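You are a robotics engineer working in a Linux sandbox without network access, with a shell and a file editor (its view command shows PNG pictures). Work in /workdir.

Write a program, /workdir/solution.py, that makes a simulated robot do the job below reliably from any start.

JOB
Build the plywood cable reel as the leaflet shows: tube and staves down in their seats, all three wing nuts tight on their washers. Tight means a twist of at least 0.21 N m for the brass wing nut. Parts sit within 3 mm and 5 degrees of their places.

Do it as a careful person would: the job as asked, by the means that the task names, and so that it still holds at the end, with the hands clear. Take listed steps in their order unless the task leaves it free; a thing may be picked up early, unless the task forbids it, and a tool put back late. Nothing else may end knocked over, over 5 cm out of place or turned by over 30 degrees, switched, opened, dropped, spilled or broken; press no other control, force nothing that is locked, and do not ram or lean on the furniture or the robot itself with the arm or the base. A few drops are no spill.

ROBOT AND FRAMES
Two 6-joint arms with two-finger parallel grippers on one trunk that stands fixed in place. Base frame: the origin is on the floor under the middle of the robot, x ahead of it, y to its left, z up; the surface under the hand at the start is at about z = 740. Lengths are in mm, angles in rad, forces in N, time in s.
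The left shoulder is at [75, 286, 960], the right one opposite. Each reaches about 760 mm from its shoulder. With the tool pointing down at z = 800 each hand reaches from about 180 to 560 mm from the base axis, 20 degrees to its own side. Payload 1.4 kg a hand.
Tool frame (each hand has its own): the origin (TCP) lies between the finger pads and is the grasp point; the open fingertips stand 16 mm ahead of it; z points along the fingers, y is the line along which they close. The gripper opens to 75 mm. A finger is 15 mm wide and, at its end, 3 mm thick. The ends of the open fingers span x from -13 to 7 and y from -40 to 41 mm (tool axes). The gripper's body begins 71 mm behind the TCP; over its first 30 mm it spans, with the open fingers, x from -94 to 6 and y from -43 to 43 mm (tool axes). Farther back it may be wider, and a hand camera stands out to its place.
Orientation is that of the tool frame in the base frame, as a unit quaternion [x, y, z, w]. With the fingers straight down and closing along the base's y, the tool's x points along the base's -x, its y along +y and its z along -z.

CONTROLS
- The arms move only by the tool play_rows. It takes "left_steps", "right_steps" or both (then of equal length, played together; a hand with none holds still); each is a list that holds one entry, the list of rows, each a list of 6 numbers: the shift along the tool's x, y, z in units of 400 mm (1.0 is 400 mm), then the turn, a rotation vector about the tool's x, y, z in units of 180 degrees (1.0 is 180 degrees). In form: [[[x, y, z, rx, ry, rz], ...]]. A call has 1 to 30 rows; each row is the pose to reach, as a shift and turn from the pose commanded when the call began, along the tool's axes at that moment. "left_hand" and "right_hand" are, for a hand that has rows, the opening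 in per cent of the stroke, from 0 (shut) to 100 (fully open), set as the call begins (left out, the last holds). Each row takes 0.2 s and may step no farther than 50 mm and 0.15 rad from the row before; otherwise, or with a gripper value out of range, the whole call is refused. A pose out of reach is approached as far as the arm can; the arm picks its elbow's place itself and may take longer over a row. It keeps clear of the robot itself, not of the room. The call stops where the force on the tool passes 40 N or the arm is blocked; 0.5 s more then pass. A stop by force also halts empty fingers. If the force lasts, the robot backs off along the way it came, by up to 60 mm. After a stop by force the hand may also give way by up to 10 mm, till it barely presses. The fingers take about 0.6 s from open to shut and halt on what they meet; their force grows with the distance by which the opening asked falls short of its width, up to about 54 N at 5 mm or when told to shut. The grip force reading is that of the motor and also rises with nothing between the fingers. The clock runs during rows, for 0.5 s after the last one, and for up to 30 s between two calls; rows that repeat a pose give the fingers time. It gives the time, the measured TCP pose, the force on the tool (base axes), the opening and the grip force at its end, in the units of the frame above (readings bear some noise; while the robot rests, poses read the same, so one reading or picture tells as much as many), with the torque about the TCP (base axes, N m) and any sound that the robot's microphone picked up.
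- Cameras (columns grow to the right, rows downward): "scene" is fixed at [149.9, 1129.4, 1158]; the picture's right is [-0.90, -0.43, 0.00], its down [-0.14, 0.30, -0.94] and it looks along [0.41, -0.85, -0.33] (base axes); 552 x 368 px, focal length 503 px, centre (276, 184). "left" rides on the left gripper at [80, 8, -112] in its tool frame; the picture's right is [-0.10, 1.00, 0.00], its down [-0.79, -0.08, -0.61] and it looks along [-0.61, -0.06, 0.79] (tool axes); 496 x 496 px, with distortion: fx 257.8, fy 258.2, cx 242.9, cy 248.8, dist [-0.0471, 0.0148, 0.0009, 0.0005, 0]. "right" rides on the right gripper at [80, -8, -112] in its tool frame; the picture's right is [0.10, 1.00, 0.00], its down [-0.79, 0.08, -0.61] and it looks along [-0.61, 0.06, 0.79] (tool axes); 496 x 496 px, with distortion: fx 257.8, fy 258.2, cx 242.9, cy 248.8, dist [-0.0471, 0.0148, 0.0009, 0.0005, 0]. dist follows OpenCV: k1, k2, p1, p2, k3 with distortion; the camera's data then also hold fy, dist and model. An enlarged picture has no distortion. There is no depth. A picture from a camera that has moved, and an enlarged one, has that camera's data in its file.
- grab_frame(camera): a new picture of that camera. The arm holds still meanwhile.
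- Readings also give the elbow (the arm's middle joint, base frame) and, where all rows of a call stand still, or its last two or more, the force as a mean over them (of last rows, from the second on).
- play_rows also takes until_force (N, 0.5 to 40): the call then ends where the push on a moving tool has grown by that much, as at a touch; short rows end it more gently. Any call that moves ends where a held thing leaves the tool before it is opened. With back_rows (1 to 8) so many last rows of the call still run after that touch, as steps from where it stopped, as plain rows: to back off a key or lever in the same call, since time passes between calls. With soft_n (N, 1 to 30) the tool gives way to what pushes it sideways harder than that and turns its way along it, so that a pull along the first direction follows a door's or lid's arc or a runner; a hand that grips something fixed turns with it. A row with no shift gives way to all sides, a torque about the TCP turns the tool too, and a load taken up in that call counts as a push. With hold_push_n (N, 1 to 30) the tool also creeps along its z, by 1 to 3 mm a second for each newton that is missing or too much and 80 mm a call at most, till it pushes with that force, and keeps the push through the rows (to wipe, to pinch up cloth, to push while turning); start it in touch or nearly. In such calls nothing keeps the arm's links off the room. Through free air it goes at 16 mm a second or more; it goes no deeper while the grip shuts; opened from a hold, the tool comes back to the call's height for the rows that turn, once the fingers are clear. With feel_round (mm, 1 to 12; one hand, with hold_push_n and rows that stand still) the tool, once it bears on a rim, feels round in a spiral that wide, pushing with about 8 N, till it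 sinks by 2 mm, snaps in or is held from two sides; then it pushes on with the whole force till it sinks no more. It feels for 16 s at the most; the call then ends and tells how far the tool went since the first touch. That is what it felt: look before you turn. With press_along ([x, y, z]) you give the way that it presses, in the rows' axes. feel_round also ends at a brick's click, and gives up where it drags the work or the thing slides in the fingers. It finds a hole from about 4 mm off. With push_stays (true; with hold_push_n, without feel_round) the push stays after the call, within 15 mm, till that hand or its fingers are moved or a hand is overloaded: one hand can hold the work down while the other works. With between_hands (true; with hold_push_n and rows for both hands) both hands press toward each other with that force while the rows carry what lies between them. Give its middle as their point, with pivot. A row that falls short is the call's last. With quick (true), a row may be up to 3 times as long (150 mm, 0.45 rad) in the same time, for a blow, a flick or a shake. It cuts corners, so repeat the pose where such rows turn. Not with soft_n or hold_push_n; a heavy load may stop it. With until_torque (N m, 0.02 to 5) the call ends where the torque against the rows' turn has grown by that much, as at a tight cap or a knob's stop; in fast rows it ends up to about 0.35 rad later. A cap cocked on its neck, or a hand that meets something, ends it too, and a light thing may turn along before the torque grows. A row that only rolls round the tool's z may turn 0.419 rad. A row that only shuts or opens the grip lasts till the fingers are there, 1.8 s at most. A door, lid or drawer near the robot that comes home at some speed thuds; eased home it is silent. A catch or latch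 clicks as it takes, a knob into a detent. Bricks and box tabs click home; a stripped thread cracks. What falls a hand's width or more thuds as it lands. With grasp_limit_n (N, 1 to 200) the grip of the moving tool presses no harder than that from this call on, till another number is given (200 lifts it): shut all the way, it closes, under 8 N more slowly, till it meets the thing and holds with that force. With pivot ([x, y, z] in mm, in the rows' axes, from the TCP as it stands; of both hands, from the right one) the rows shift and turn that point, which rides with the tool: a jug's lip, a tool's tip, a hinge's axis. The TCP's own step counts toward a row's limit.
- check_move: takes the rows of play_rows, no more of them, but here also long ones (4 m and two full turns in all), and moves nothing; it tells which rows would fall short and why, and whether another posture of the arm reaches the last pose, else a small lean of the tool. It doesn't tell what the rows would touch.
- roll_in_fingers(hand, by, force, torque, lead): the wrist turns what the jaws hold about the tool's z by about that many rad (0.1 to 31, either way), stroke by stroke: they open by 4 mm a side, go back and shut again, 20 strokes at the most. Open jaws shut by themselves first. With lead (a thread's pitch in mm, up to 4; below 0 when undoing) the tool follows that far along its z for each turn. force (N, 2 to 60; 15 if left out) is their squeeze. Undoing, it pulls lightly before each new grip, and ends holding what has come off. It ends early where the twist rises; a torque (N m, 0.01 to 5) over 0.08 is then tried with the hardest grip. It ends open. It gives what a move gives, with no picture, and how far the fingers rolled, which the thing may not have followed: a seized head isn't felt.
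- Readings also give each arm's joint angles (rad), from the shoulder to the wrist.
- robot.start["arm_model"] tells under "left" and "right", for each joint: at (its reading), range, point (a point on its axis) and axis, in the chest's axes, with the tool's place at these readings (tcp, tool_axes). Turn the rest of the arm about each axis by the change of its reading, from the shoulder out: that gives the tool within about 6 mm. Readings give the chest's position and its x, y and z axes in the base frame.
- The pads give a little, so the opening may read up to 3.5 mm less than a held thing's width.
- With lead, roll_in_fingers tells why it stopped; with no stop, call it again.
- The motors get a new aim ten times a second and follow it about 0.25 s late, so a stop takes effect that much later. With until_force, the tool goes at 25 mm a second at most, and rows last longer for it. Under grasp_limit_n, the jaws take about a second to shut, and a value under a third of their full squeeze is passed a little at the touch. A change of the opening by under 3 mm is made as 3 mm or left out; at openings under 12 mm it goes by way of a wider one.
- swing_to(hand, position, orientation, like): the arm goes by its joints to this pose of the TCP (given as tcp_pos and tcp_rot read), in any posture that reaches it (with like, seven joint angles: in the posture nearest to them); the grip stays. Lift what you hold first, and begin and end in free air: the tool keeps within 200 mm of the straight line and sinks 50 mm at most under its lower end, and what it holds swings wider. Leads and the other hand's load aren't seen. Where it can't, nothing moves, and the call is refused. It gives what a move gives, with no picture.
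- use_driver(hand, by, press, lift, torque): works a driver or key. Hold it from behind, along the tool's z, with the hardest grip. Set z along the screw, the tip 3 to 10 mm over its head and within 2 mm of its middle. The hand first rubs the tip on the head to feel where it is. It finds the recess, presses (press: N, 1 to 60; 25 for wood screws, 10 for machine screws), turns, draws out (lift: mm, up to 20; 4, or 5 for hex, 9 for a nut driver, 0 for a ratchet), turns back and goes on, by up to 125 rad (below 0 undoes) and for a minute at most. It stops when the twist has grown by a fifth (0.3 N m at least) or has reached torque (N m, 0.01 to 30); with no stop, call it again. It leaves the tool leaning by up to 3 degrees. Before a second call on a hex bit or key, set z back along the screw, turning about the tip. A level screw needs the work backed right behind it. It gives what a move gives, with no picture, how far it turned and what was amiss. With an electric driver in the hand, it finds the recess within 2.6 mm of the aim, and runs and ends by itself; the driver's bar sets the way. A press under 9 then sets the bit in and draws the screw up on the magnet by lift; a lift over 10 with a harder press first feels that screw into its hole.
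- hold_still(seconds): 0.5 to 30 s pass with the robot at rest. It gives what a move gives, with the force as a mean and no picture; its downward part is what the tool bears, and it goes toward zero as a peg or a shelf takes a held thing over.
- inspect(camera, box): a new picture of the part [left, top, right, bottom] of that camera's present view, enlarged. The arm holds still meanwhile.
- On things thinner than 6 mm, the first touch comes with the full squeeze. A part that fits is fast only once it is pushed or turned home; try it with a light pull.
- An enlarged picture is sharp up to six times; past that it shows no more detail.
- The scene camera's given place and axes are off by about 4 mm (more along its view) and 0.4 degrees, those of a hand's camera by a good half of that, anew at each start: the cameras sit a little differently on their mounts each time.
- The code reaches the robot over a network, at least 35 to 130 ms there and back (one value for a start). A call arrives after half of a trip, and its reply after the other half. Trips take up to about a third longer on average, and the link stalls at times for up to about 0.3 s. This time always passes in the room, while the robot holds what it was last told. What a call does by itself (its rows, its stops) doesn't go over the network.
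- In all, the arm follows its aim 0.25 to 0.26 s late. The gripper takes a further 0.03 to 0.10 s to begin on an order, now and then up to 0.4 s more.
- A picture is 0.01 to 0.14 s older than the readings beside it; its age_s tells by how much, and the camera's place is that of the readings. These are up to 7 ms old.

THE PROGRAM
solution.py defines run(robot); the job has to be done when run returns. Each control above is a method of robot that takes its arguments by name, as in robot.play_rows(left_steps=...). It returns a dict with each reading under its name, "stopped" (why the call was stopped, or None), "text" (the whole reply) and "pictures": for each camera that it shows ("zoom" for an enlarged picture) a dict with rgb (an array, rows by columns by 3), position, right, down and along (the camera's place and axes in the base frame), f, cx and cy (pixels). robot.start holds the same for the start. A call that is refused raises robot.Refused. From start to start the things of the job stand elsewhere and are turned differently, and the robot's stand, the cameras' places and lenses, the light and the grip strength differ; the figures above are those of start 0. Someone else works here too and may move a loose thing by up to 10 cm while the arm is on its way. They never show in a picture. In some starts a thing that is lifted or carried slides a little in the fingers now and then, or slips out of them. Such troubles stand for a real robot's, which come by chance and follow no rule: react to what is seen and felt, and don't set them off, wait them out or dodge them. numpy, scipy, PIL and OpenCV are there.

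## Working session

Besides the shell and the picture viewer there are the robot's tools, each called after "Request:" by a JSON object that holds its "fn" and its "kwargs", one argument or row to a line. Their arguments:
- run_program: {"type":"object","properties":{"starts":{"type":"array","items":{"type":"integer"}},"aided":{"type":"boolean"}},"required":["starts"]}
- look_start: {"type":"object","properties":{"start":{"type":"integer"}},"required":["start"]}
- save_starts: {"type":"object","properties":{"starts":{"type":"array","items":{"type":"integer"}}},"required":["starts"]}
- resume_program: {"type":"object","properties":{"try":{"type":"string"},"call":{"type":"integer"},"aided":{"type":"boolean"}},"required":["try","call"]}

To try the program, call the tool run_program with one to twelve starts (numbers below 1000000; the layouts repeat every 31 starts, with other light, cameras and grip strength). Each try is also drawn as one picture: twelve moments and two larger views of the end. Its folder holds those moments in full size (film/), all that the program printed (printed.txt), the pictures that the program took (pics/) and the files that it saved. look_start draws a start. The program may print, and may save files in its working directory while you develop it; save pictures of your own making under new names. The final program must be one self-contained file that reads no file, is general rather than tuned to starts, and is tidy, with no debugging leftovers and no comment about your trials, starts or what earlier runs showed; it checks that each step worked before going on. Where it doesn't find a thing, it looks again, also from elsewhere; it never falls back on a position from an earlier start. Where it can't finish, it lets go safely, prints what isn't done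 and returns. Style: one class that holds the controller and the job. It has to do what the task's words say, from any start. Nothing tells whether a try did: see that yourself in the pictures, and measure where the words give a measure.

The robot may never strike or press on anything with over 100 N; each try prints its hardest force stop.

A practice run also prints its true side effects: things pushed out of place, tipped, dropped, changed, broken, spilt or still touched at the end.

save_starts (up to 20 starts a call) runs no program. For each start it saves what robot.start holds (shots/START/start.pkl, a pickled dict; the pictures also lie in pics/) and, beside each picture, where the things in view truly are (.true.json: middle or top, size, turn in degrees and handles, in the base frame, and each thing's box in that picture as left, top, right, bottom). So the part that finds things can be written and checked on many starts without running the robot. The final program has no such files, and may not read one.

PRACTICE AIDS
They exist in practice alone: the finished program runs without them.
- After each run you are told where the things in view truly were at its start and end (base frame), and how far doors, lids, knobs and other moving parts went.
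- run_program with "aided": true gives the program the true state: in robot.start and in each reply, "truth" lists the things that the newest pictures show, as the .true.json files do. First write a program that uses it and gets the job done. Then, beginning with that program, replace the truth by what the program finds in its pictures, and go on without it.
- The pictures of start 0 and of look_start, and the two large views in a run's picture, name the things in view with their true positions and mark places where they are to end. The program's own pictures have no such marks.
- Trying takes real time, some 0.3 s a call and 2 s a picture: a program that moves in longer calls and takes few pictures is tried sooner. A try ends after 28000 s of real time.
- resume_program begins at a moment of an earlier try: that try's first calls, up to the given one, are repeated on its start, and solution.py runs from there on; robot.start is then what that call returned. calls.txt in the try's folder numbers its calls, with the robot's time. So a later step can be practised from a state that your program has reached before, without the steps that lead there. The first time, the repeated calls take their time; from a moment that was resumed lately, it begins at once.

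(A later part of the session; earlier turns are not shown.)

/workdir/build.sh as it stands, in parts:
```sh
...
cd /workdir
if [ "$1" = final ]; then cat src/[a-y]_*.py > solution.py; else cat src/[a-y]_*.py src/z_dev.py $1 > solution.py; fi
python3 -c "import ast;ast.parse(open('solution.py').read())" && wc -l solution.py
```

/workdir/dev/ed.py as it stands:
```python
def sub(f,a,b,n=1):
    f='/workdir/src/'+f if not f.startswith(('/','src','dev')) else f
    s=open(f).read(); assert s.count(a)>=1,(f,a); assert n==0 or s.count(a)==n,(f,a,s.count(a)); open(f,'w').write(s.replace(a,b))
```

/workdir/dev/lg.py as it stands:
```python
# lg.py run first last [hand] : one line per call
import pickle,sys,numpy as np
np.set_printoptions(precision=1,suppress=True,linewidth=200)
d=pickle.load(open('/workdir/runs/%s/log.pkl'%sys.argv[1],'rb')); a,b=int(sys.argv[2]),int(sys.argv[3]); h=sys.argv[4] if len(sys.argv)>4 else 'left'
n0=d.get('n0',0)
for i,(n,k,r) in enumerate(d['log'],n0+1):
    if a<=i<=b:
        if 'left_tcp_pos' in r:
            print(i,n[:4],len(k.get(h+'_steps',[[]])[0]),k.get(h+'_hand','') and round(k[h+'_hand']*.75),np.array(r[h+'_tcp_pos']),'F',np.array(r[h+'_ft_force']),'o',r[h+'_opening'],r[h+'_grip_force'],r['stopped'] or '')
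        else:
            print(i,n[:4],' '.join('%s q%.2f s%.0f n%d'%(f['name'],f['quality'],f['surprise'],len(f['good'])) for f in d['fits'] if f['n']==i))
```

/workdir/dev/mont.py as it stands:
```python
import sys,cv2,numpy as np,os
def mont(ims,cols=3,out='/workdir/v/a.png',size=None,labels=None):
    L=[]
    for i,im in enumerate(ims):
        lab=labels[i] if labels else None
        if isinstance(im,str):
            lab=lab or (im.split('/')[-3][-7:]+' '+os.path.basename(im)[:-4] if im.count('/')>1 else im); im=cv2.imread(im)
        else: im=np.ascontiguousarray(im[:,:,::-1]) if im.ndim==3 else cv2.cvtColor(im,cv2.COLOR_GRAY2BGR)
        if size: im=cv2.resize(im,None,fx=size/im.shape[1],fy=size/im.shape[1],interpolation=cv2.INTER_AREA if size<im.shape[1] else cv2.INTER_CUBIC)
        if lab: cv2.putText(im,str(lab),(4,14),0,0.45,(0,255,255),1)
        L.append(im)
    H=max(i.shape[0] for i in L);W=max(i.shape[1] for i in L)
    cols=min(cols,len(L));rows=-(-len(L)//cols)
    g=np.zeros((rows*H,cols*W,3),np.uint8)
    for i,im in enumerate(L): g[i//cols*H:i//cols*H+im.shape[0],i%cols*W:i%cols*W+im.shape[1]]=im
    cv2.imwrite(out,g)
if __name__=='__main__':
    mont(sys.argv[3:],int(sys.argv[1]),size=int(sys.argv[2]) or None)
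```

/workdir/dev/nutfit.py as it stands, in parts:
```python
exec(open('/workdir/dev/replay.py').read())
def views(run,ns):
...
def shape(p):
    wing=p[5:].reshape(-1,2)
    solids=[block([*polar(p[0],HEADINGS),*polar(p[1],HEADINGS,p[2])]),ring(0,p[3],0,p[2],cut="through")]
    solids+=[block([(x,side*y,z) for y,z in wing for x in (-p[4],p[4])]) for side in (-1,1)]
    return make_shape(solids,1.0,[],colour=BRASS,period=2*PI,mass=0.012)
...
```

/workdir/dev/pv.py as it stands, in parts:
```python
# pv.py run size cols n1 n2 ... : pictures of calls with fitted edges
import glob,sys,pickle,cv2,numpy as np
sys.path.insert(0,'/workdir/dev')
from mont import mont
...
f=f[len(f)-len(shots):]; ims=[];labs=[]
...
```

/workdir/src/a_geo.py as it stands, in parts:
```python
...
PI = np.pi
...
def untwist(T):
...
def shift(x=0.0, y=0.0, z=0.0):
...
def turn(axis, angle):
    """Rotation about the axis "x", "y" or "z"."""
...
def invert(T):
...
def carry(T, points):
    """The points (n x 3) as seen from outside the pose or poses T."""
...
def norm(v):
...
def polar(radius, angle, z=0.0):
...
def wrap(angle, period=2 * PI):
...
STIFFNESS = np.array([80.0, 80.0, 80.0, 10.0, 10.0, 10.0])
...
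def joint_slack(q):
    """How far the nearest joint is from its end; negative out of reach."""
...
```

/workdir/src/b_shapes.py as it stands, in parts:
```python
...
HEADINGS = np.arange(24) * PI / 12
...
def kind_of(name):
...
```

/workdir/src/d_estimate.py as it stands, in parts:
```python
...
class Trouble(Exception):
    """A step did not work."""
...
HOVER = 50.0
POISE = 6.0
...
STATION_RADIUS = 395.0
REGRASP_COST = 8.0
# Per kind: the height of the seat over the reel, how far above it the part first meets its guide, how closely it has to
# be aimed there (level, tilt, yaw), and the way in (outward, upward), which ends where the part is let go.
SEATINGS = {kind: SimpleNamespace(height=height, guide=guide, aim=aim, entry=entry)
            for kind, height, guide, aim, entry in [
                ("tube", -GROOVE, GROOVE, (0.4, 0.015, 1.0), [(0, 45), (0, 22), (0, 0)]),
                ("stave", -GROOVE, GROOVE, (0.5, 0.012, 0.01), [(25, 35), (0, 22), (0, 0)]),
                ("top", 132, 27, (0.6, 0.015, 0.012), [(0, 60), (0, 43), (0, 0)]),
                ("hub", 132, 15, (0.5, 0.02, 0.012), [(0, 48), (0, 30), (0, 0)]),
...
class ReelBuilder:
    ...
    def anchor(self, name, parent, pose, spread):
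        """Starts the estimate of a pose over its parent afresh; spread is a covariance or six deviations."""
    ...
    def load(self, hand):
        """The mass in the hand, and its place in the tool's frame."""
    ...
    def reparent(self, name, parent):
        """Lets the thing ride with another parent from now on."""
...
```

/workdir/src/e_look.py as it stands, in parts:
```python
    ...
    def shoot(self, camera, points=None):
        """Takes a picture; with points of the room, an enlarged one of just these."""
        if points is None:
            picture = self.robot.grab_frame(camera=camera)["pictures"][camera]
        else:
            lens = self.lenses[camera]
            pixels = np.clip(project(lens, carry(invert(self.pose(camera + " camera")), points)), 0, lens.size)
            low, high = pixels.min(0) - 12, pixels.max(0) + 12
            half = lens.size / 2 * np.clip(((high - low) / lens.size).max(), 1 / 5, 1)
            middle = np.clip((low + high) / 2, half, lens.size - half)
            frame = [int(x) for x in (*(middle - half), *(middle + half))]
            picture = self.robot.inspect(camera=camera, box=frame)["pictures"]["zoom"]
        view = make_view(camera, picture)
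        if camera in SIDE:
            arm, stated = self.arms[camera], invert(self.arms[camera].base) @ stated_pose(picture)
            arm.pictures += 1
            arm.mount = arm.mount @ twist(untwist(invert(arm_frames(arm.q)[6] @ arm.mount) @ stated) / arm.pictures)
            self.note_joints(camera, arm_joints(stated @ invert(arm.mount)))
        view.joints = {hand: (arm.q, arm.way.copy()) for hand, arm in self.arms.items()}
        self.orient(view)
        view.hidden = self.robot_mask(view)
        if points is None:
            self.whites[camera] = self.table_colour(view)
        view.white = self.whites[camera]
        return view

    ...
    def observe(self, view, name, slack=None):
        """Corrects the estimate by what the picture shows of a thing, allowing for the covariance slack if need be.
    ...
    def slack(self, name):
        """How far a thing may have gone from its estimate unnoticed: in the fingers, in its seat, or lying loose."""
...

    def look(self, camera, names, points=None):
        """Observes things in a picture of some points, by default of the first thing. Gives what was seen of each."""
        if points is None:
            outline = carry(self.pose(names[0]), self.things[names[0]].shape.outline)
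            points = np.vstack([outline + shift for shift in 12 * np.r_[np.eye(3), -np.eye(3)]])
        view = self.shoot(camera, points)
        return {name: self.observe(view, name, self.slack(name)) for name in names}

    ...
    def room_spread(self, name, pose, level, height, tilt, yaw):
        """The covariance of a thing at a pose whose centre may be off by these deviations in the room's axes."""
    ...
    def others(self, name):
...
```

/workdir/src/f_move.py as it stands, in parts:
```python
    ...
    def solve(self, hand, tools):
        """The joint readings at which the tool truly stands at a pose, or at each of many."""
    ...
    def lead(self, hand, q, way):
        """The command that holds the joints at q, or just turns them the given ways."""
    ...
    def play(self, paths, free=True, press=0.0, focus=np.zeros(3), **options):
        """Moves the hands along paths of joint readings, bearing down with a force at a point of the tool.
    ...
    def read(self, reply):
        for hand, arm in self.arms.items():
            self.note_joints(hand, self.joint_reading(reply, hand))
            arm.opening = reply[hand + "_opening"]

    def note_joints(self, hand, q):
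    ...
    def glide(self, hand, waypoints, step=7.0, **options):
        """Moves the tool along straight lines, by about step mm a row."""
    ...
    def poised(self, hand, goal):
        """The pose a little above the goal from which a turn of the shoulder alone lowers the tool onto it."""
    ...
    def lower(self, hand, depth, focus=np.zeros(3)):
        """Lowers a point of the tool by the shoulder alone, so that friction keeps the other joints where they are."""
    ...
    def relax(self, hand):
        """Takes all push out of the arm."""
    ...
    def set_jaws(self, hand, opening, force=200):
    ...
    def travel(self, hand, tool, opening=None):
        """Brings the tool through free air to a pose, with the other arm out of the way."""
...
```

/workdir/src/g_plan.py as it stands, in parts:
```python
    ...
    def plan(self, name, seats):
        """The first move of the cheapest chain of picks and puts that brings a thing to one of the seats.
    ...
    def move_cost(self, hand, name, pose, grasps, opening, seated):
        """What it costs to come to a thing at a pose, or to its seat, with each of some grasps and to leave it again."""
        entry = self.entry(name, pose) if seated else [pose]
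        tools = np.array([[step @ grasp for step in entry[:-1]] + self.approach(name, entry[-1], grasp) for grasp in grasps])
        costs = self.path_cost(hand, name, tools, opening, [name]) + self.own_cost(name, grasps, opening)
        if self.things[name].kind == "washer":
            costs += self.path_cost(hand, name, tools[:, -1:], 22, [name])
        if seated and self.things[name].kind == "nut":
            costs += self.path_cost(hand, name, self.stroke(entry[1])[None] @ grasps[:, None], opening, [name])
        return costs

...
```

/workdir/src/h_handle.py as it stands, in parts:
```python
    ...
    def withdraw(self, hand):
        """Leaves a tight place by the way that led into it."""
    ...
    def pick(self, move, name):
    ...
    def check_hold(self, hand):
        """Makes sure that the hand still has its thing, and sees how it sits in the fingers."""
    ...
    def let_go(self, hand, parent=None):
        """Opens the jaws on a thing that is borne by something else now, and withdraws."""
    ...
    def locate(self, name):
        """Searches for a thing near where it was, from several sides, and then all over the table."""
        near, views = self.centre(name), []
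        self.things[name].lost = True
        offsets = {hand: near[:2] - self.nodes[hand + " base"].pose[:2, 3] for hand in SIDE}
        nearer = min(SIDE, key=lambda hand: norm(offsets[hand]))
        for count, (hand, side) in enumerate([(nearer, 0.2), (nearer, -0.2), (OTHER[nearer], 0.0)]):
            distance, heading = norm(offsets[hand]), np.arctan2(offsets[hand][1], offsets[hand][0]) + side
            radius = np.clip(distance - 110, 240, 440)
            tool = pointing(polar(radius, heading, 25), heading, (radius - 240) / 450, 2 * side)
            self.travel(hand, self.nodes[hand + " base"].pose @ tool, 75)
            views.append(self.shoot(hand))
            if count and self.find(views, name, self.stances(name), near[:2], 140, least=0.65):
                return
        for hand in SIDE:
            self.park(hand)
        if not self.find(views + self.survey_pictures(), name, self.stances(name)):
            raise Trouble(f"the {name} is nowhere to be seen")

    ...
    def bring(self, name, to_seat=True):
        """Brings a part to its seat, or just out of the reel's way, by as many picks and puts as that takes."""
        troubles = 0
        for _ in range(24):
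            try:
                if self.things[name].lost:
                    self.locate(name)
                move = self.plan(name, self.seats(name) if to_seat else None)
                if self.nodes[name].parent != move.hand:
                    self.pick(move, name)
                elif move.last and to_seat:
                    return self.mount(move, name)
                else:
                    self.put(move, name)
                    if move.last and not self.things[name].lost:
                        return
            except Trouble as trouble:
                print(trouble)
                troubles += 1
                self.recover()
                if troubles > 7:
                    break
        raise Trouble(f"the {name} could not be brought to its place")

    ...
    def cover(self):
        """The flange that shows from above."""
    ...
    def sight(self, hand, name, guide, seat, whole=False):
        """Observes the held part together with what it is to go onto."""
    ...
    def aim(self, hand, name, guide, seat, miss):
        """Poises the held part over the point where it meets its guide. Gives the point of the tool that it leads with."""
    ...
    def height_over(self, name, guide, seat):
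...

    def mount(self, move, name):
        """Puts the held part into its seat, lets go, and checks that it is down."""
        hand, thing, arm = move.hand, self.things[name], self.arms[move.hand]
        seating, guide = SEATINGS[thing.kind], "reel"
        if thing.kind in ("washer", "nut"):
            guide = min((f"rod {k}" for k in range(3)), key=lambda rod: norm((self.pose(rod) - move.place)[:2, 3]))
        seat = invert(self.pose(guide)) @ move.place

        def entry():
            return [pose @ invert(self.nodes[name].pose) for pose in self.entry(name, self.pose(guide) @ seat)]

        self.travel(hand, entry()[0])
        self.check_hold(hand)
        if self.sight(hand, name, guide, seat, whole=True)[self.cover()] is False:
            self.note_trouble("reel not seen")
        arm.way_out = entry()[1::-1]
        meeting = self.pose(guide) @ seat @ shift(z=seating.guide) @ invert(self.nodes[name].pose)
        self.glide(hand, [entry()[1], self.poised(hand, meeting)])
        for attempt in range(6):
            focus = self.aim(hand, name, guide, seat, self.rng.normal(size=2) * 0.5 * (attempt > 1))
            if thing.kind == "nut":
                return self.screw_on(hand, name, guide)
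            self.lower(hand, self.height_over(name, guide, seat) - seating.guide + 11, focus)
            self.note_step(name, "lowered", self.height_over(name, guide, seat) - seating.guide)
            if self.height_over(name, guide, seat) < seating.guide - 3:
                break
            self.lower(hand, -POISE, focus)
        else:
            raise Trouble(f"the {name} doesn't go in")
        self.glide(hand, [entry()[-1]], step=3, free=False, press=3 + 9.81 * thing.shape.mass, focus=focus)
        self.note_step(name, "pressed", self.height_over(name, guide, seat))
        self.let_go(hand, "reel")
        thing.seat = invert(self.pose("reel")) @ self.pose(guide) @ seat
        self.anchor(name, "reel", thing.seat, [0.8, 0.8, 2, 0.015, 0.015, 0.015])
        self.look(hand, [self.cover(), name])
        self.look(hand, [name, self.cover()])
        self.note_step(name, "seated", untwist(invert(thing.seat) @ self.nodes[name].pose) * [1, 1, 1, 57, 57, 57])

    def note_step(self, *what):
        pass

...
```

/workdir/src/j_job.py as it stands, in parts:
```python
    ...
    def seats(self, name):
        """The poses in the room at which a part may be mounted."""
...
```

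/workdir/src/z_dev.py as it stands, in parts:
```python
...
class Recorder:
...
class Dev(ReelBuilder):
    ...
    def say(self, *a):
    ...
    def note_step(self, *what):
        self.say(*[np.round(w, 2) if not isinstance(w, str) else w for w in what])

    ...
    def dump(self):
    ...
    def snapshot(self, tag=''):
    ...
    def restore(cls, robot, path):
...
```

```bash
cd /workdir
grep -n "stave 2\|STOP" runs/014_start1/printed.txt | head -20; python3 dev/lg.py 014_start1 146 212 right
```

```text
21:[102 146s] plan stave 2 r3/12 r90/3 0s
22:[110 158s] plan stave 2 r136/12 r90/3 0s
23:[118 173s] plan stave 2 r90/3 0s
24:[125 184s] plan stave 2 r136/4 0s
27:[162 230s] stave 2 lowered 3.36
28:   STOP 167 stopped in row 6 (right hand): the arm was blocked (hand on something outside); the commanded pose is now the measured one
32:[169 239s] plan stave 2 r136/3 0s
64:[206 277s] stave 2 lowered -5.79
66:[207 278s] stave 2 pressed -0.01
70:[212 282s] stave 2 seated [0. 0. 0. 0. 0. 0.]
71:[212 282s] SNAP stave 2
146 insp stave 2 q0.93 s1 n15
147 play 3  [392.6 224.2 909.1] F [-8.8 -8.4 -2.2] o 9.6 54.9 
148 play 4  [391.5 222.9 895.3] F [-6.6 -7.5 -0.2] o 9.6 54.8 
149 play 2  [390.4 223.9 896.6] F [7.6 7.7 1.1] o 9.6 55.0 
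150 play 2  [389.3 224.9 898. ] F [ 0.1 -0.8 -1.2] o 9.5 54.9 
151 play 2  [389.5 225.2 899. ] F [-1.2 -1.2 -1.4] o 9.5 55.0 
152 play 2  [390.  225.2 899.2] F [-2.3 -2.1 -1.4] o 9.5 54.9 
153 play 2  [390.6 225.2 899.6] F [ 3.9  3.5 -0.2] o 9.5 55.0 
154 insp 
155 play 2  [391.1 223.4 899.9] F [-2.6 -3.6 -2.3] o 9.5 54.6 
156 play 2  [390.7 225.  902.4] F [-5.8 -4.9 -2.9] o 9.5 54.9 
157 play 2  [392.  226.7 905.8] F [ 4.2  3.2 -1.2] o 9.5 55.1 
158 play 3  [392.3 227.1 896.6] F [-5.5 -5.4  0.6] o 9.5 55.2 
159 play 2  [391.3 225.7 896.7] F [-4.4 -4.4 -2.1] o 9.5 54.9 
160 play 2  [391.3 226.1 897.3] F [-1.3 -1.2 -1.5] o 9.5 54.4 
161 play 2  [391.6 226.1 897.2] F [-0.2  0.3 -0.6] o 9.5 54.7 
162 play 6  [392.2 228.1 893.9] F [1.4 0.7 3.7] o 9.5 55.1 
163 play 4  [393.4 228.2 904.8] F [ 7.9  8.9 -2. ] o 9.5 55.5 
164 insp 
165 play 4  [393.3 228.  896.2] F [-5.  -5.3  0.6] o 9.5 55.0 
166 play 2  [392.6 226.7 896.5] F [-7.7 -7.5 -2.9] o 9.5 54.6 
167 play 14  [389.5 239.6 878.9] F [-10.3  -9.6  -1.4] o 10.3 55.6 stopped in row 6 (right hand): the arm was blocked (hand on something outside); the commanded pose is now the measured one
168 swin 0  [393.3 242.4 893.1] F [5.3 5.5 0.6] o 10.1 55.2 
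169 play 12  [367.4 220.7 915.8] F [ 9.9  9.7 -0.8] o 10.1 55.0 
170 play 3  [365.  220.9 919. ] F [ 9.  10.2  0.3] o 10.1 55.1 
171 insp stave 2 q0.86 s3 n74
172 insp reel q0.64 s6 n86 stave 0 q0.38 s1 n55 stave 1 q0.68 s9 n28 tube q0.64 s2 n53 rod 0 q0.51 s5 n70 rod 1 q0.71 s4 n83 stave 2 q0.86 s0 n76
173 play 9  [392.9 221.2 894.1] F [0.4 1.1 1.6] o 10.1 54.6 
174 insp stave 2 q1.00 s0 n17
175 play 3  [393.1 221.6 901.6] F [ 5.5  5.7 -2.4] o 10.1 55.4 
176 play 2  [392.6 221.8 901.2] F [ 4.4  3.9 -1.2] o 10.1 54.7 
177 play 2  [393.7 223.1 902.2] F [ 3.5  3.  -2.5] o 10.1 55.0 
178 play 2  [392.1 221.4 900.4] F [ 6.1  5.1 -1.5] o 10.1 55.9 
179 play 2  [391.5 222.4 901.9] F [-0.3 -0.7 -1.2] o 10.1 55.2 
180 play 2  [391.9 222.5 901.7] F [ 1.2  0.  -1.3] o 10.1 54.7 
181 play 2  [391.9 222.9 901.9] F [ 0.5  0.6 -0.8] o 10.1 54.8 
182 insp stave 2 q1.00 s5 n19
183 play 4  [391.2 222.1 891.6] F [-9.2 -8.1 -0.7] o 10.1 55.3 
184 play 3  [389.5 219.2 889.4] F [-6.9 -2.7 -2.5] o 10.1 54.9 
185 play 3  [389.7 220.1 901.8] F [ 7.1  6.1 -3.1] o 10.1 54.9 
186 play 3  [388.4 215.3 895. ] F [-1.9  0.2 -2.4] o 10.1 55.2 
187 play 3  [390.3 216.  897.5] F [-4.7 -3.  -3.8] o 10.0 55.3 
188 play 2  [391.  216.7 898.3] F [ 1.1  1.3 -1.1] o 10.0 55.1 
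189 play 2  [390.3 216.4 898.5] F [-6.2 -5.1 -2.8] o 10.0 54.9 
190 insp stave 2 q0.89 s1 n19
191 play 3  [393.  226.6 923. ] F [-7.5 -7.  -2.5] o 10.0 54.8 
192 play 7  [392.6 224.7 904.3] F [-3.9 -3.5 -0.1] o 10.0 55.9 
193 play 2  [393.4 225.  906.6] F [-5.7 -5.6 -2. ] o 10.0 55.4 
194 play 2  [393.2 225.1 908.2] F [-3.4 -3.3 -2.5] o 10.0 55.0 
195 play 3  [390.5 223.2 896.5] F [-8.2 -7.2 -1.3] o 10.0 55.8 
196 play 3  [391.5 223.2 901.9] F [ 2.4  1.1 -4.2] o 10.0 54.8 
197 play 2  [392.5 224.8 903.1] F [ 2.2  2.7 -0.8] o 10.0 55.2 
198 insp stave 2 q1.00 s1 n17
199 play 2  [391.8 225.4 903.6] F [-3.3 -3.8 -2. ] o 10.0 55.4 
200 play 2  [390.9 224.1 899. ] F [ 9.3  7.6 -0.6] o 10.0 54.9 
201 play 2  [390.9 225.2 898.6] F [-1.7 -0.9 -2.9] o 10.0 55.2 
202 play 2  [392.6 226.  898.5] F [-2.7 -1.9 -2.1] o 10.0 55.5 
203 play 2  [391.6 226.2 898.4] F [ 7.8  6.6 -0.8] o 10.0 55.1 
204 play 2  [391.4 226.  898.3] F [ 1.8  1.  -1.7] o 10.0 55.4 
205 play 3  [392.1 226.2 904.3] F [ 6.   5.6 -3.4] o 10.0 54.8 
206 play 6  [389.9 224.4 889.9] F [-10.9 -11.2   0.9] o 10.0 55.3 
207 play 4  [390.  222.5 890.9] F [6.3 6.6 2.4] o 10.0 55.1 
208 play 1  [390.1 222.7 891.2] F [0.9 1.7 1. ] o 10.0 54.9 
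209 play 1 30 [390.  222.8 891.2] F [ 0.9  0.2 -0.2] o 29.0 0.0 
210 play 9  [398.2 197.  930.5] F [-0.4  1.9 -4.1] o 29.0 0.1 
211 insp reel q0.46 s0 n75 stave 2 q0.44 s5 n87
212 insp stave 2 q0.32 s6 n88 reel q0.85 s1 n26
```

```bash
cd /workdir; python3 dev/pv.py 014_start1 496 3 171 172 174 198 211 212; python3 - <<'E'
import pickle,numpy as np
d=pickle.load(open('/workdir/runs/014_start1/log.pkl','rb'))
for n in (173,206): print(d['log'][n-1][2]['right_joint angles'],d['log'][n-1][2]['right_tcp_rot'])
E
```

```text
[0.806, 1.038, 0.0, 0.93, 0.394, 0.606, -0.679] [0.683, -0.485, -0.45, -0.308]
[0.82, 1.073, 0.0, 0.848, 0.494, 0.641, -0.719] [0.696, -0.489, -0.435, -0.296]
```

View /workdir/v/a.png

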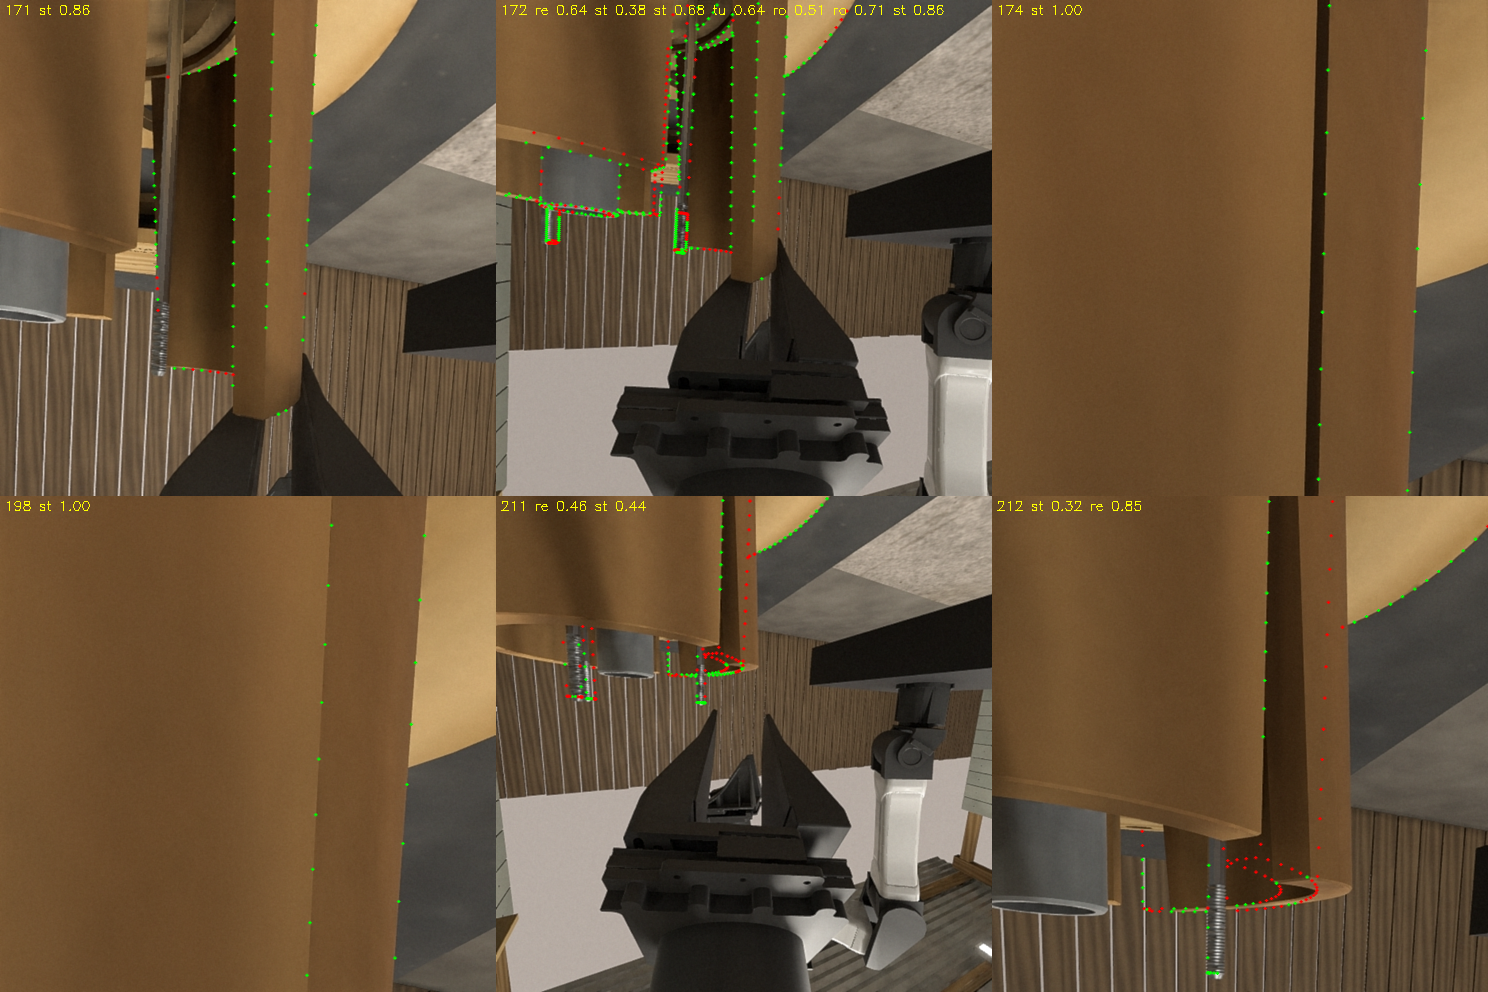

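```bash
cd /workdir; cat > src/i_nuts.py <<'E'
    # ------------------------------------------------------------ wing nuts

    def swing(self, hand, rod, height, angles, grasp):
        """The joint readings at which the tool holds a nut on a rod, at a height over the rod's tip and at some angles."""
        return self.solve(hand, self.pose(rod) @ shift(z=height) @ turn("z", angles) @ grasp)

    def nut_state(self, name, rod):
        """The height of a nut over a rod's tip, and its angle."""
        pose = invert(self.pose(rod)) @ self.pose(name)
        return pose[2, 3], np.arctan2(pose[1, 0], pose[0, 0])

    def start_thread(self, hand, name, rod, focus):
        """Turns the held nut on the rod's tip with a light push. Gives whether it has sunk onto the thread."""
        grasp, (height, start) = invert(self.nodes[name].pose), self.nut_state(name, rod)
        path = self.swing(hand, rod, height, start - np.linspace(0, PI, 13), grasp)
        for _ in range(2):
            self.play({hand: path}, free=False, press=4, focus=focus)
            self.look(hand, ["hub", name], carry(self.pose(rod), polar(35, HEADINGS)))
            self.note_step(name, "started", self.nut_state(name, rod)[0])
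            if self.nut_state(name, rod)[0] < -3.8:
                return True
            self.play({hand: path[::-1]}, free=False, press=4, focus=focus)
        return False

    def stroke_range(self, hand, rod, grasp):
        """The angles between which the hand can turn a nut on a rod."""
        angles = np.arange(0, 4 * PI, 0.03)
        runs = ndimage.label(joint_slack(self.swing(hand, rod, -8, angles, grasp)) > 0.04)[0]
        angles = angles[runs == np.bincount(runs, minlength=2)[1:].argmax() + 1]
        if len(angles) < 80:
            raise Trouble(f"the hand can't turn a nut on the {rod}")
        return max(angles[0], (angles[0] + angles[-1] - PI) / 2), angles[-1]

    def watch_nut(self, hand, name, turned):
        """Sees where a nut has got to after it was turned by some angle."""
        rod = self.nodes[name].parent
        height, angle = self.nut_state(name, rod)
        pose = shift(z=max(NUT_HOME, height - turned * PITCH / (2 * PI))) @ turn("z", angle - turned)
        self.anchor(name, rod, pose, [0.15, 0.15, 0.4, 0.006, 0.006, 0.25])
        near = [other for other in self.others(name) if self.things[other].kind == "washer"]
        return self.look(hand, ["top", "hub", *near, name], carry(self.pose(rod), polar(45, HEADINGS)))[name]

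    def wrist_twist(self, hand):
        """The torque with which the wrist turns what it holds clockwise, less the wrist's own friction."""
        arm = self.arms[hand]
        lag, friction = (STIFFNESS[5] * (command - arm.q)[5] for command in (arm.command, self.lead(hand, arm.q, 1.0)))
        return (lag + arm.torque[2]) / 2 - friction

    def tighten(self, hand, name):
        """Runs a nut down its rod by half turns, then in short steps until the twist is well above what is asked."""
        arm, thing, rod = self.arms[hand], self.things[name], self.nodes[name].parent
        grasp = shift(z=2.5) @ thing.shape.grasps[0].pose
        low, high = self.stroke_range(hand, rod, grasp)
        height, angle = self.nut_state(name, rod)
        tool = invert(self.pose(rod)) @ self.pose(hand) @ invert(grasp)
        now, turned, unseen = high + wrap(np.arctan2(tool[1, 0], tool[0, 0]) - high + PI / 2) - PI / 2, 0.0, 0

        def swing_to(goal, **options):
            angles = np.linspace(now, goal, int(abs(goal - now) / 0.4) + 2)
            self.play({hand: self.swing(hand, rod, height, angles[1:], grasp)}, **options)
            tool = self.pose(rod) @ shift(z=height) @ turn("z", goal) @ grasp
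            arm.way_out, arm.clear = [shift(z=25) @ tool, shift(z=HOVER) @ tool], WING_CLEARANCE
            return goal

        def square(angle):
            return min(high, high + 0.7 - (high + 0.7 - angle) % PI)

        if norm(tool[:3, 3]) > 25:
            now = square(angle)
            tool = self.pose(rod) @ shift(z=height) @ turn("z", now) @ grasp
            self.travel(hand, shift(z=HOVER) @ tool, WING_CLEARANCE)
            self.watch_nut(hand, name, 0.0)
            self.glide(hand, [self.pose(rod) @ shift(z=height + 25) @ turn("z", now) @ grasp])
        for _ in range(26):
            self.set_jaws(hand, WING_CLEARANCE)
            now = swing_to(square(angle - turned), quick=True)
            unseen = 0 if self.watch_nut(hand, name, turned) else unseen + 1
            if unseen > 1:
                thing.seat, thing.lost = None, True
                raise Trouble(f"the {name} is not on its rod")
            height, angle = self.nut_state(name, rod)
            if abs(square(angle) - now) > 0.25:
                now = swing_to(square(angle), quick=True)
            self.set_jaws(hand, 0, 30)
            start, twists = now, [0.0]
            if height > NUT_HOME + 1.6 * PITCH:
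                now = swing_to(low, free=False, quick=True, press=3.0 * (height > -5.5))
            while now > low + 0.01 and twists[-1] < TIGHT:
                now = swing_to(max(low, now - np.clip((TIGHT + 0.06 - twists[-1]) / NUT_STIFFNESS, 0.15, 0.8)), free=False)
                twists.append(self.wrist_twist(hand))
            turned = start - now
            self.note_step(name, "stroke", height, angle, turned, twists[1:])
            if twists[-1] >= TIGHT:
                self.relax(hand)
                self.set_jaws(hand, WING_CLEARANCE)
                self.withdraw(hand)
                self.watch_nut(hand, name, turned)
                if self.nut_state(name, rod)[0] > NUT_HOME + 1.2:
                    raise Trouble(f"the {name} binds above its washer")
                return
        raise Trouble(f"the {name} doesn't come tight")

E
python3 - <<'E'
import sys; sys.path.insert(0,'/workdir/dev')
from ed import sub
sub('d_estimate.py','REGRASP_COST = 8.0\n','''REGRASP_COST = 8.0
# A nut's thread, its height over the rod's tip when it meets the washer, and the twist (N m) for each rad beyond that.
PITCH = 1.0
NUT_HOME = -11.0
NUT_STIFFNESS = 0.5
TIGHT = 0.35
WING_CLEARANCE = 41.0
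''')
sub('f_move.py','''            arm.opening = reply[hand + "_opening"]
''','''            arm.opening, arm.torque = reply[hand + "_opening"], reply[hand + "_ft_torque"]
''')
s=open('/workdir/src/h_handle.py').read()
i=s.index('    def mount(self')
s=s[:i]+'''    def mount(self, move, name):
        """Puts the held part into its seat and lets go of it; a nut is started on its thread."""
        hand, thing, arm = move.hand, self.things[name], self.arms[move.hand]
        seating, guide = SEATINGS[thing.kind], "reel"
        if thing.kind in ("washer", "nut"):
            guide = min((f"rod {k}" for k in range(3)), key=lambda rod: norm((self.pose(rod) - move.place)[:2, 3]))
        seat = invert(self.pose(guide)) @ move.place

        def entry():
            return [pose @ invert(self.nodes[name].pose) for pose in self.entry(name, self.pose(guide) @ seat)]

        self.travel(hand, entry()[0])
        self.check_hold(hand)
        if self.sight(hand, name, guide, seat, whole=True)[self.cover()] is False:
            self.note_step("reel not seen")
        arm.way_out = entry()[1::-1]
        meeting = self.pose(guide) @ seat @ shift(z=seating.guide) @ invert(self.nodes[name].pose)
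        self.glide(hand, [entry()[1], self.poised(hand, meeting)])
        for attempt in range(6):
            focus = self.aim(hand, name, guide, seat, self.rng.normal(size=2) * 0.5 * (attempt > 1))
            self.lower(hand, self.height_over(name, guide, seat) - seating.guide + (6 if thing.kind == "nut" else 11), focus)
            sunk = seating.guide - self.height_over(name, guide, seat)
            self.note_step(name, "lowered", sunk)
            if sunk > 3 if thing.kind != "nut" else sunk > 1 and self.start_thread(hand, name, guide, focus):
                break
            self.lower(hand, -POISE - max(0, sunk), focus)
        else:
            raise Trouble(f"the {name} doesn't go in")
        thing.seat = invert(self.pose("reel")) @ self.pose(guide) @ seat
        if thing.kind == "nut":
            self.reparent(name, guide)
            arm.held = None
        else:
            self.glide(hand, [entry()[-1]], step=3, free=False, press=3 + 9.81 * thing.shape.mass, focus=focus)
            self.note_step(name, "pressed", self.height_over(name, guide, seat))
            self.let_go(hand, "reel")
            self.check_seat(hand, name)

    def check_seat(self, hand, name):
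        """Looks whether a part is down in its seat; if not, it counts as loose again."""
        thing = self.things[name]
        self.anchor(name, "reel", thing.seat, self.room_spread(name, thing.seat, 0.8, 1.5, 0.012, 0.012))
        doubt = self.room_spread(name, self.pose(name), 3, 4, 0.05, 0.04)
        frame = "reel" if name == "top" else self.cover()
        seen = False
        for points in (carry(self.pose(frame), self.things[frame].shape.outline), None):
            view = self.shoot(hand, self.surroundings(name) if points is None else points)
            for other in self.others(name):
                if other == frame or self.things[other].kind in ("rod", "hub") and self.nodes[other].parent == "reel":
                    self.observe(view, other, self.slack(other))
            seen = self.observe(view, name, doubt) or seen
        moves = carry(self.nodes[name].pose, thing.shape.outline) - carry(thing.seat, thing.shape.outline)
        self.note_step(name, "seated", seen, untwist(invert(thing.seat) @ self.nodes[name].pose) * [1, 1, 1, 57, 57, 57], moves[:, 2].max())
        if not seen or moves[:, 2].max() > 2.5 or norm(moves.mean(0)) > 2.8:
            self.reparent(name, None)
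            thing.seat, thing.lost = None, not seen
            raise Trouble(f"the {name} is not down in its seat")

    def note_step(self, *what):
        pass

'''
open('/workdir/src/h_handle.py','w').write(s)
sub('e_look.py','''        if points is None:
            outline = carry(self.pose(names[0]), self.things[names[0]].shape.outline)
            points = np.vstack([outline + shift for shift in 12 * np.r_[np.eye(3), -np.eye(3)]])
        view = self.shoot(camera, points)
''','''        view = self.shoot(camera, self.surroundings(names[0]) if points is None else points)
''')
sub('e_look.py','''    def look(self, camera''','''    def surroundings(self, name):
        outline = carry(self.pose(name), self.things[name].shape.outline)
        return np.vstack([outline + step for step in 12 * np.r_[np.eye(3), -np.eye(3)]])

    def look(self, camera''')
sub('h_handle.py','''        troubles = 0
        for _ in range(24):
            try:
                if self.things[name].lost:
                    self.locate(name)
                move = self.plan(name, self.seats(name) if to_seat else None)
                if self.nodes[name].parent != move.hand:
                    self.pick(move, name)
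                elif move.last and to_seat:
                    return self.mount(move, name)
''','''        troubles = 0
        for _ in range(24):
            try:
                if self.things[name].lost:
                    self.locate(name)
                if self.things[name].seat is not None:
                    if kind_of(name) == "nut":
                        self.tighten(move.hand, name)
                    return
                move = self.plan(name, self.seats(name) if to_seat else None)
                if self.nodes[name].parent != move.hand:
                    self.pick(move, name)
                elif move.last and to_seat:
                    self.mount(move, name)
''')
sub('h_handle.py','self.nodes[hand + " base"].pose @ tool, 75)','self.nodes[hand + " base"].pose @ tool, None if self.arms[hand].held else 75)')
sub('g_plan.py','''        if self.things[name].kind == "washer":
''','''        if seated and self.things[name].kind in ("tube", "stave"):
            costs += 40 * np.maximum(np.arccos(-tools[:, -1, 2, 2].clip(-1, 1)) - 0.5, 0) ** 2
        if self.things[name].kind == "washer":
''')
sub('z_dev.py','''        self.say(*[np.round(w, 2) if not isinstance(w, str) else w for w in what])''','''        self.say(*[np.round(w, 2) if not isinstance(w, (str, bool, type(None))) else w for w in what])''')
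E
cat > dev/t_w.py <<'E'
def run(robot):
    b = Dev.restore(Recorder(robot), '/workdir/runs/018_start6/snap_0271.pkl')
    try:
        for name in ['nut 1', 'nut 2', 'nut 0']:
            b.bring(name); b.snapshot(name)
    except Exception:
        traceback.print_exc(limit=-3)
    finally:
        b.dump()
E
./build.sh dev/t_w.py
```

```text
2224 solution.py
```

Request:
{"fn": "resume_program", "kwargs": {
  "try": "018_start6",
  "call": 271,
  "aided": true
}}

```text
start 6: the program ran to its end; ended at 619 s after 130 calls; force stops 0; side effects: none; picture: runs/023_start6/film.png
truly, at the start (base frame, mm): bottom flange with tie rods middle [430.0, 224.0, 820.0], turned -87.0 degrees; arbor tube middle [607.0, 238.0, 808.0], turned -102.0 degrees; drum stave middle [293.0, -270.0, 803.0], turned -143.0 degrees; drum stave middle [386.0, -182.0, 803.0], turned 0.0 degrees; drum stave middle [564.0, -226.0, 803.0], turned 102.0 degrees; top flange middle [437.0, 551.0, 768.0], turned 79.0 degrees; hub plate middle [517.0, 5.0, 748.0], turned 178.0 degrees; wide washer middle [391.0, 12.0, 757.0], turned -94.0 degrees; wide washer middle [389.0, -32.0, 757.0], turned -94.0 degrees; wide washer middle [386.0, -76.0, 757.0], turned -94.0 degrees; brass wing nut middle [246.0, 22.0, 745.0], turned 11.0 degrees; brass wing nut middle [572.0, -122.0, 745.0], turned -46.0 degrees; brass wing nut middle [223.0, -126.0, 745.0], turned -115.0 degrees; hardware board middle [354.0, -30.0, 748.0], turned -94.0 degrees; flange rest middle [457.0, 496.0, 752.0], turned -79.0 degrees
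truly, at the end (base frame, mm): bottom flange with tie rods middle [430.0, 224.0, 820.0], turned -87.0 degrees; arbor tube middle [429.0, 224.0, 814.0], turned 148.0 degrees; drum stave middle [404.0, 176.0, 809.0], turned -117.0 degrees; drum stave middle [400.0, 270.0, 809.0], turned 123.0 degrees; top flange middle [430.0, 224.0, 875.0], turned 33.0 degrees; hub plate middle [430.0, 224.0, 892.0], turned 153.0 degrees; wide washer middle [477.0, 226.0, 887.0], turned 149.0 degrees; wide washer middle [407.0, 181.0, 887.0], turned -16.0 degrees; wide washer middle [404.0, 264.0, 887.0], turned -15.0 degrees; brass wing nut middle [572.0, -122.0, 745.0], turned -46.0 degrees; brass wing nut middle [223.0, -126.0, 745.0], turned -115.0 degrees; hardware board middle [353.0, -28.0, 748.0], turned -93.0 degrees
[271 0s] plan nut 1 l2/20 l1/5 3s
[279 406s] plan nut 1 l226/18 l1/5 3s
the nut 1 doesn't look right in the fingers
[287 422s] plan nut 1 l1/5 1s
[295 438s] plan nut 1 l226/1 1s
[310 457s] nut 1 lowered 3.75
[312 463s] nut 1 started -5.51
[317 471s] nut 1 stroke -5.61 -1.3 3.07 []
[322 479s] nut 1 stroke -6.08 1.93 3.14 []
[327 487s] nut 1 stroke -6.61 -1.19 3.16 []
[332 496s] nut 1 stroke -7.08 1.95 3.16 []
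[337 504s] nut 1 stroke -7.57 -1.2 3.17 []
[342 513s] nut 1 stroke -8.1 1.94 3.15 []
[347 522s] nut 1 stroke -8.58 -1.2 3.16 []
[352 530s] nut 1 stroke -9.08 1.93 3.16 []
[363 548s] nut 1 stroke -9.6 -1.21 3.15 [0.2  0.18 0.18 0.19 0.2  0.17 0.16]
[374 566s] nut 1 stroke -10.08 1.94 3.16 [0.19 0.18 0.2  0.18 0.19 0.17 0.16]
[384 582s] nut 1 stroke -10.57 -1.21 3.15 [0.17 0.18 0.17 0.19 0.16 0.22]
[389 590s] nut 1 stroke -11.02 2.04 0.8 [0.47]
[393 595s] SNAP nut 1
[393 595s] plan nut 2 l4/40 r2/21 l1/5 11s
   TEXT 397 left hand out of reach, approached as far as the arm can: row 3 (row 3: the arm would meet the robot's body; short by 7.0 mm and 0.017 rad)
the move was cut short: out of reach
no way to move the nut 2
no way to move the nut 2
no way to move the nut 2
no way to move the nut 2
no way to move the nut 2
no way to move the nut 2
no way to move the nut 2
Traceback (most recent call last):
  File "solution.py", line 2220, in run
    b.bring(name); b.snapshot(name)
    ~~~~~~~^^^^^^
  File "solution.py", line 1806, in bring
    raise Trouble(f"the {name} could not be brought to its place")
<run_path>.Trouble: the nut 2 could not be brought to its place
```

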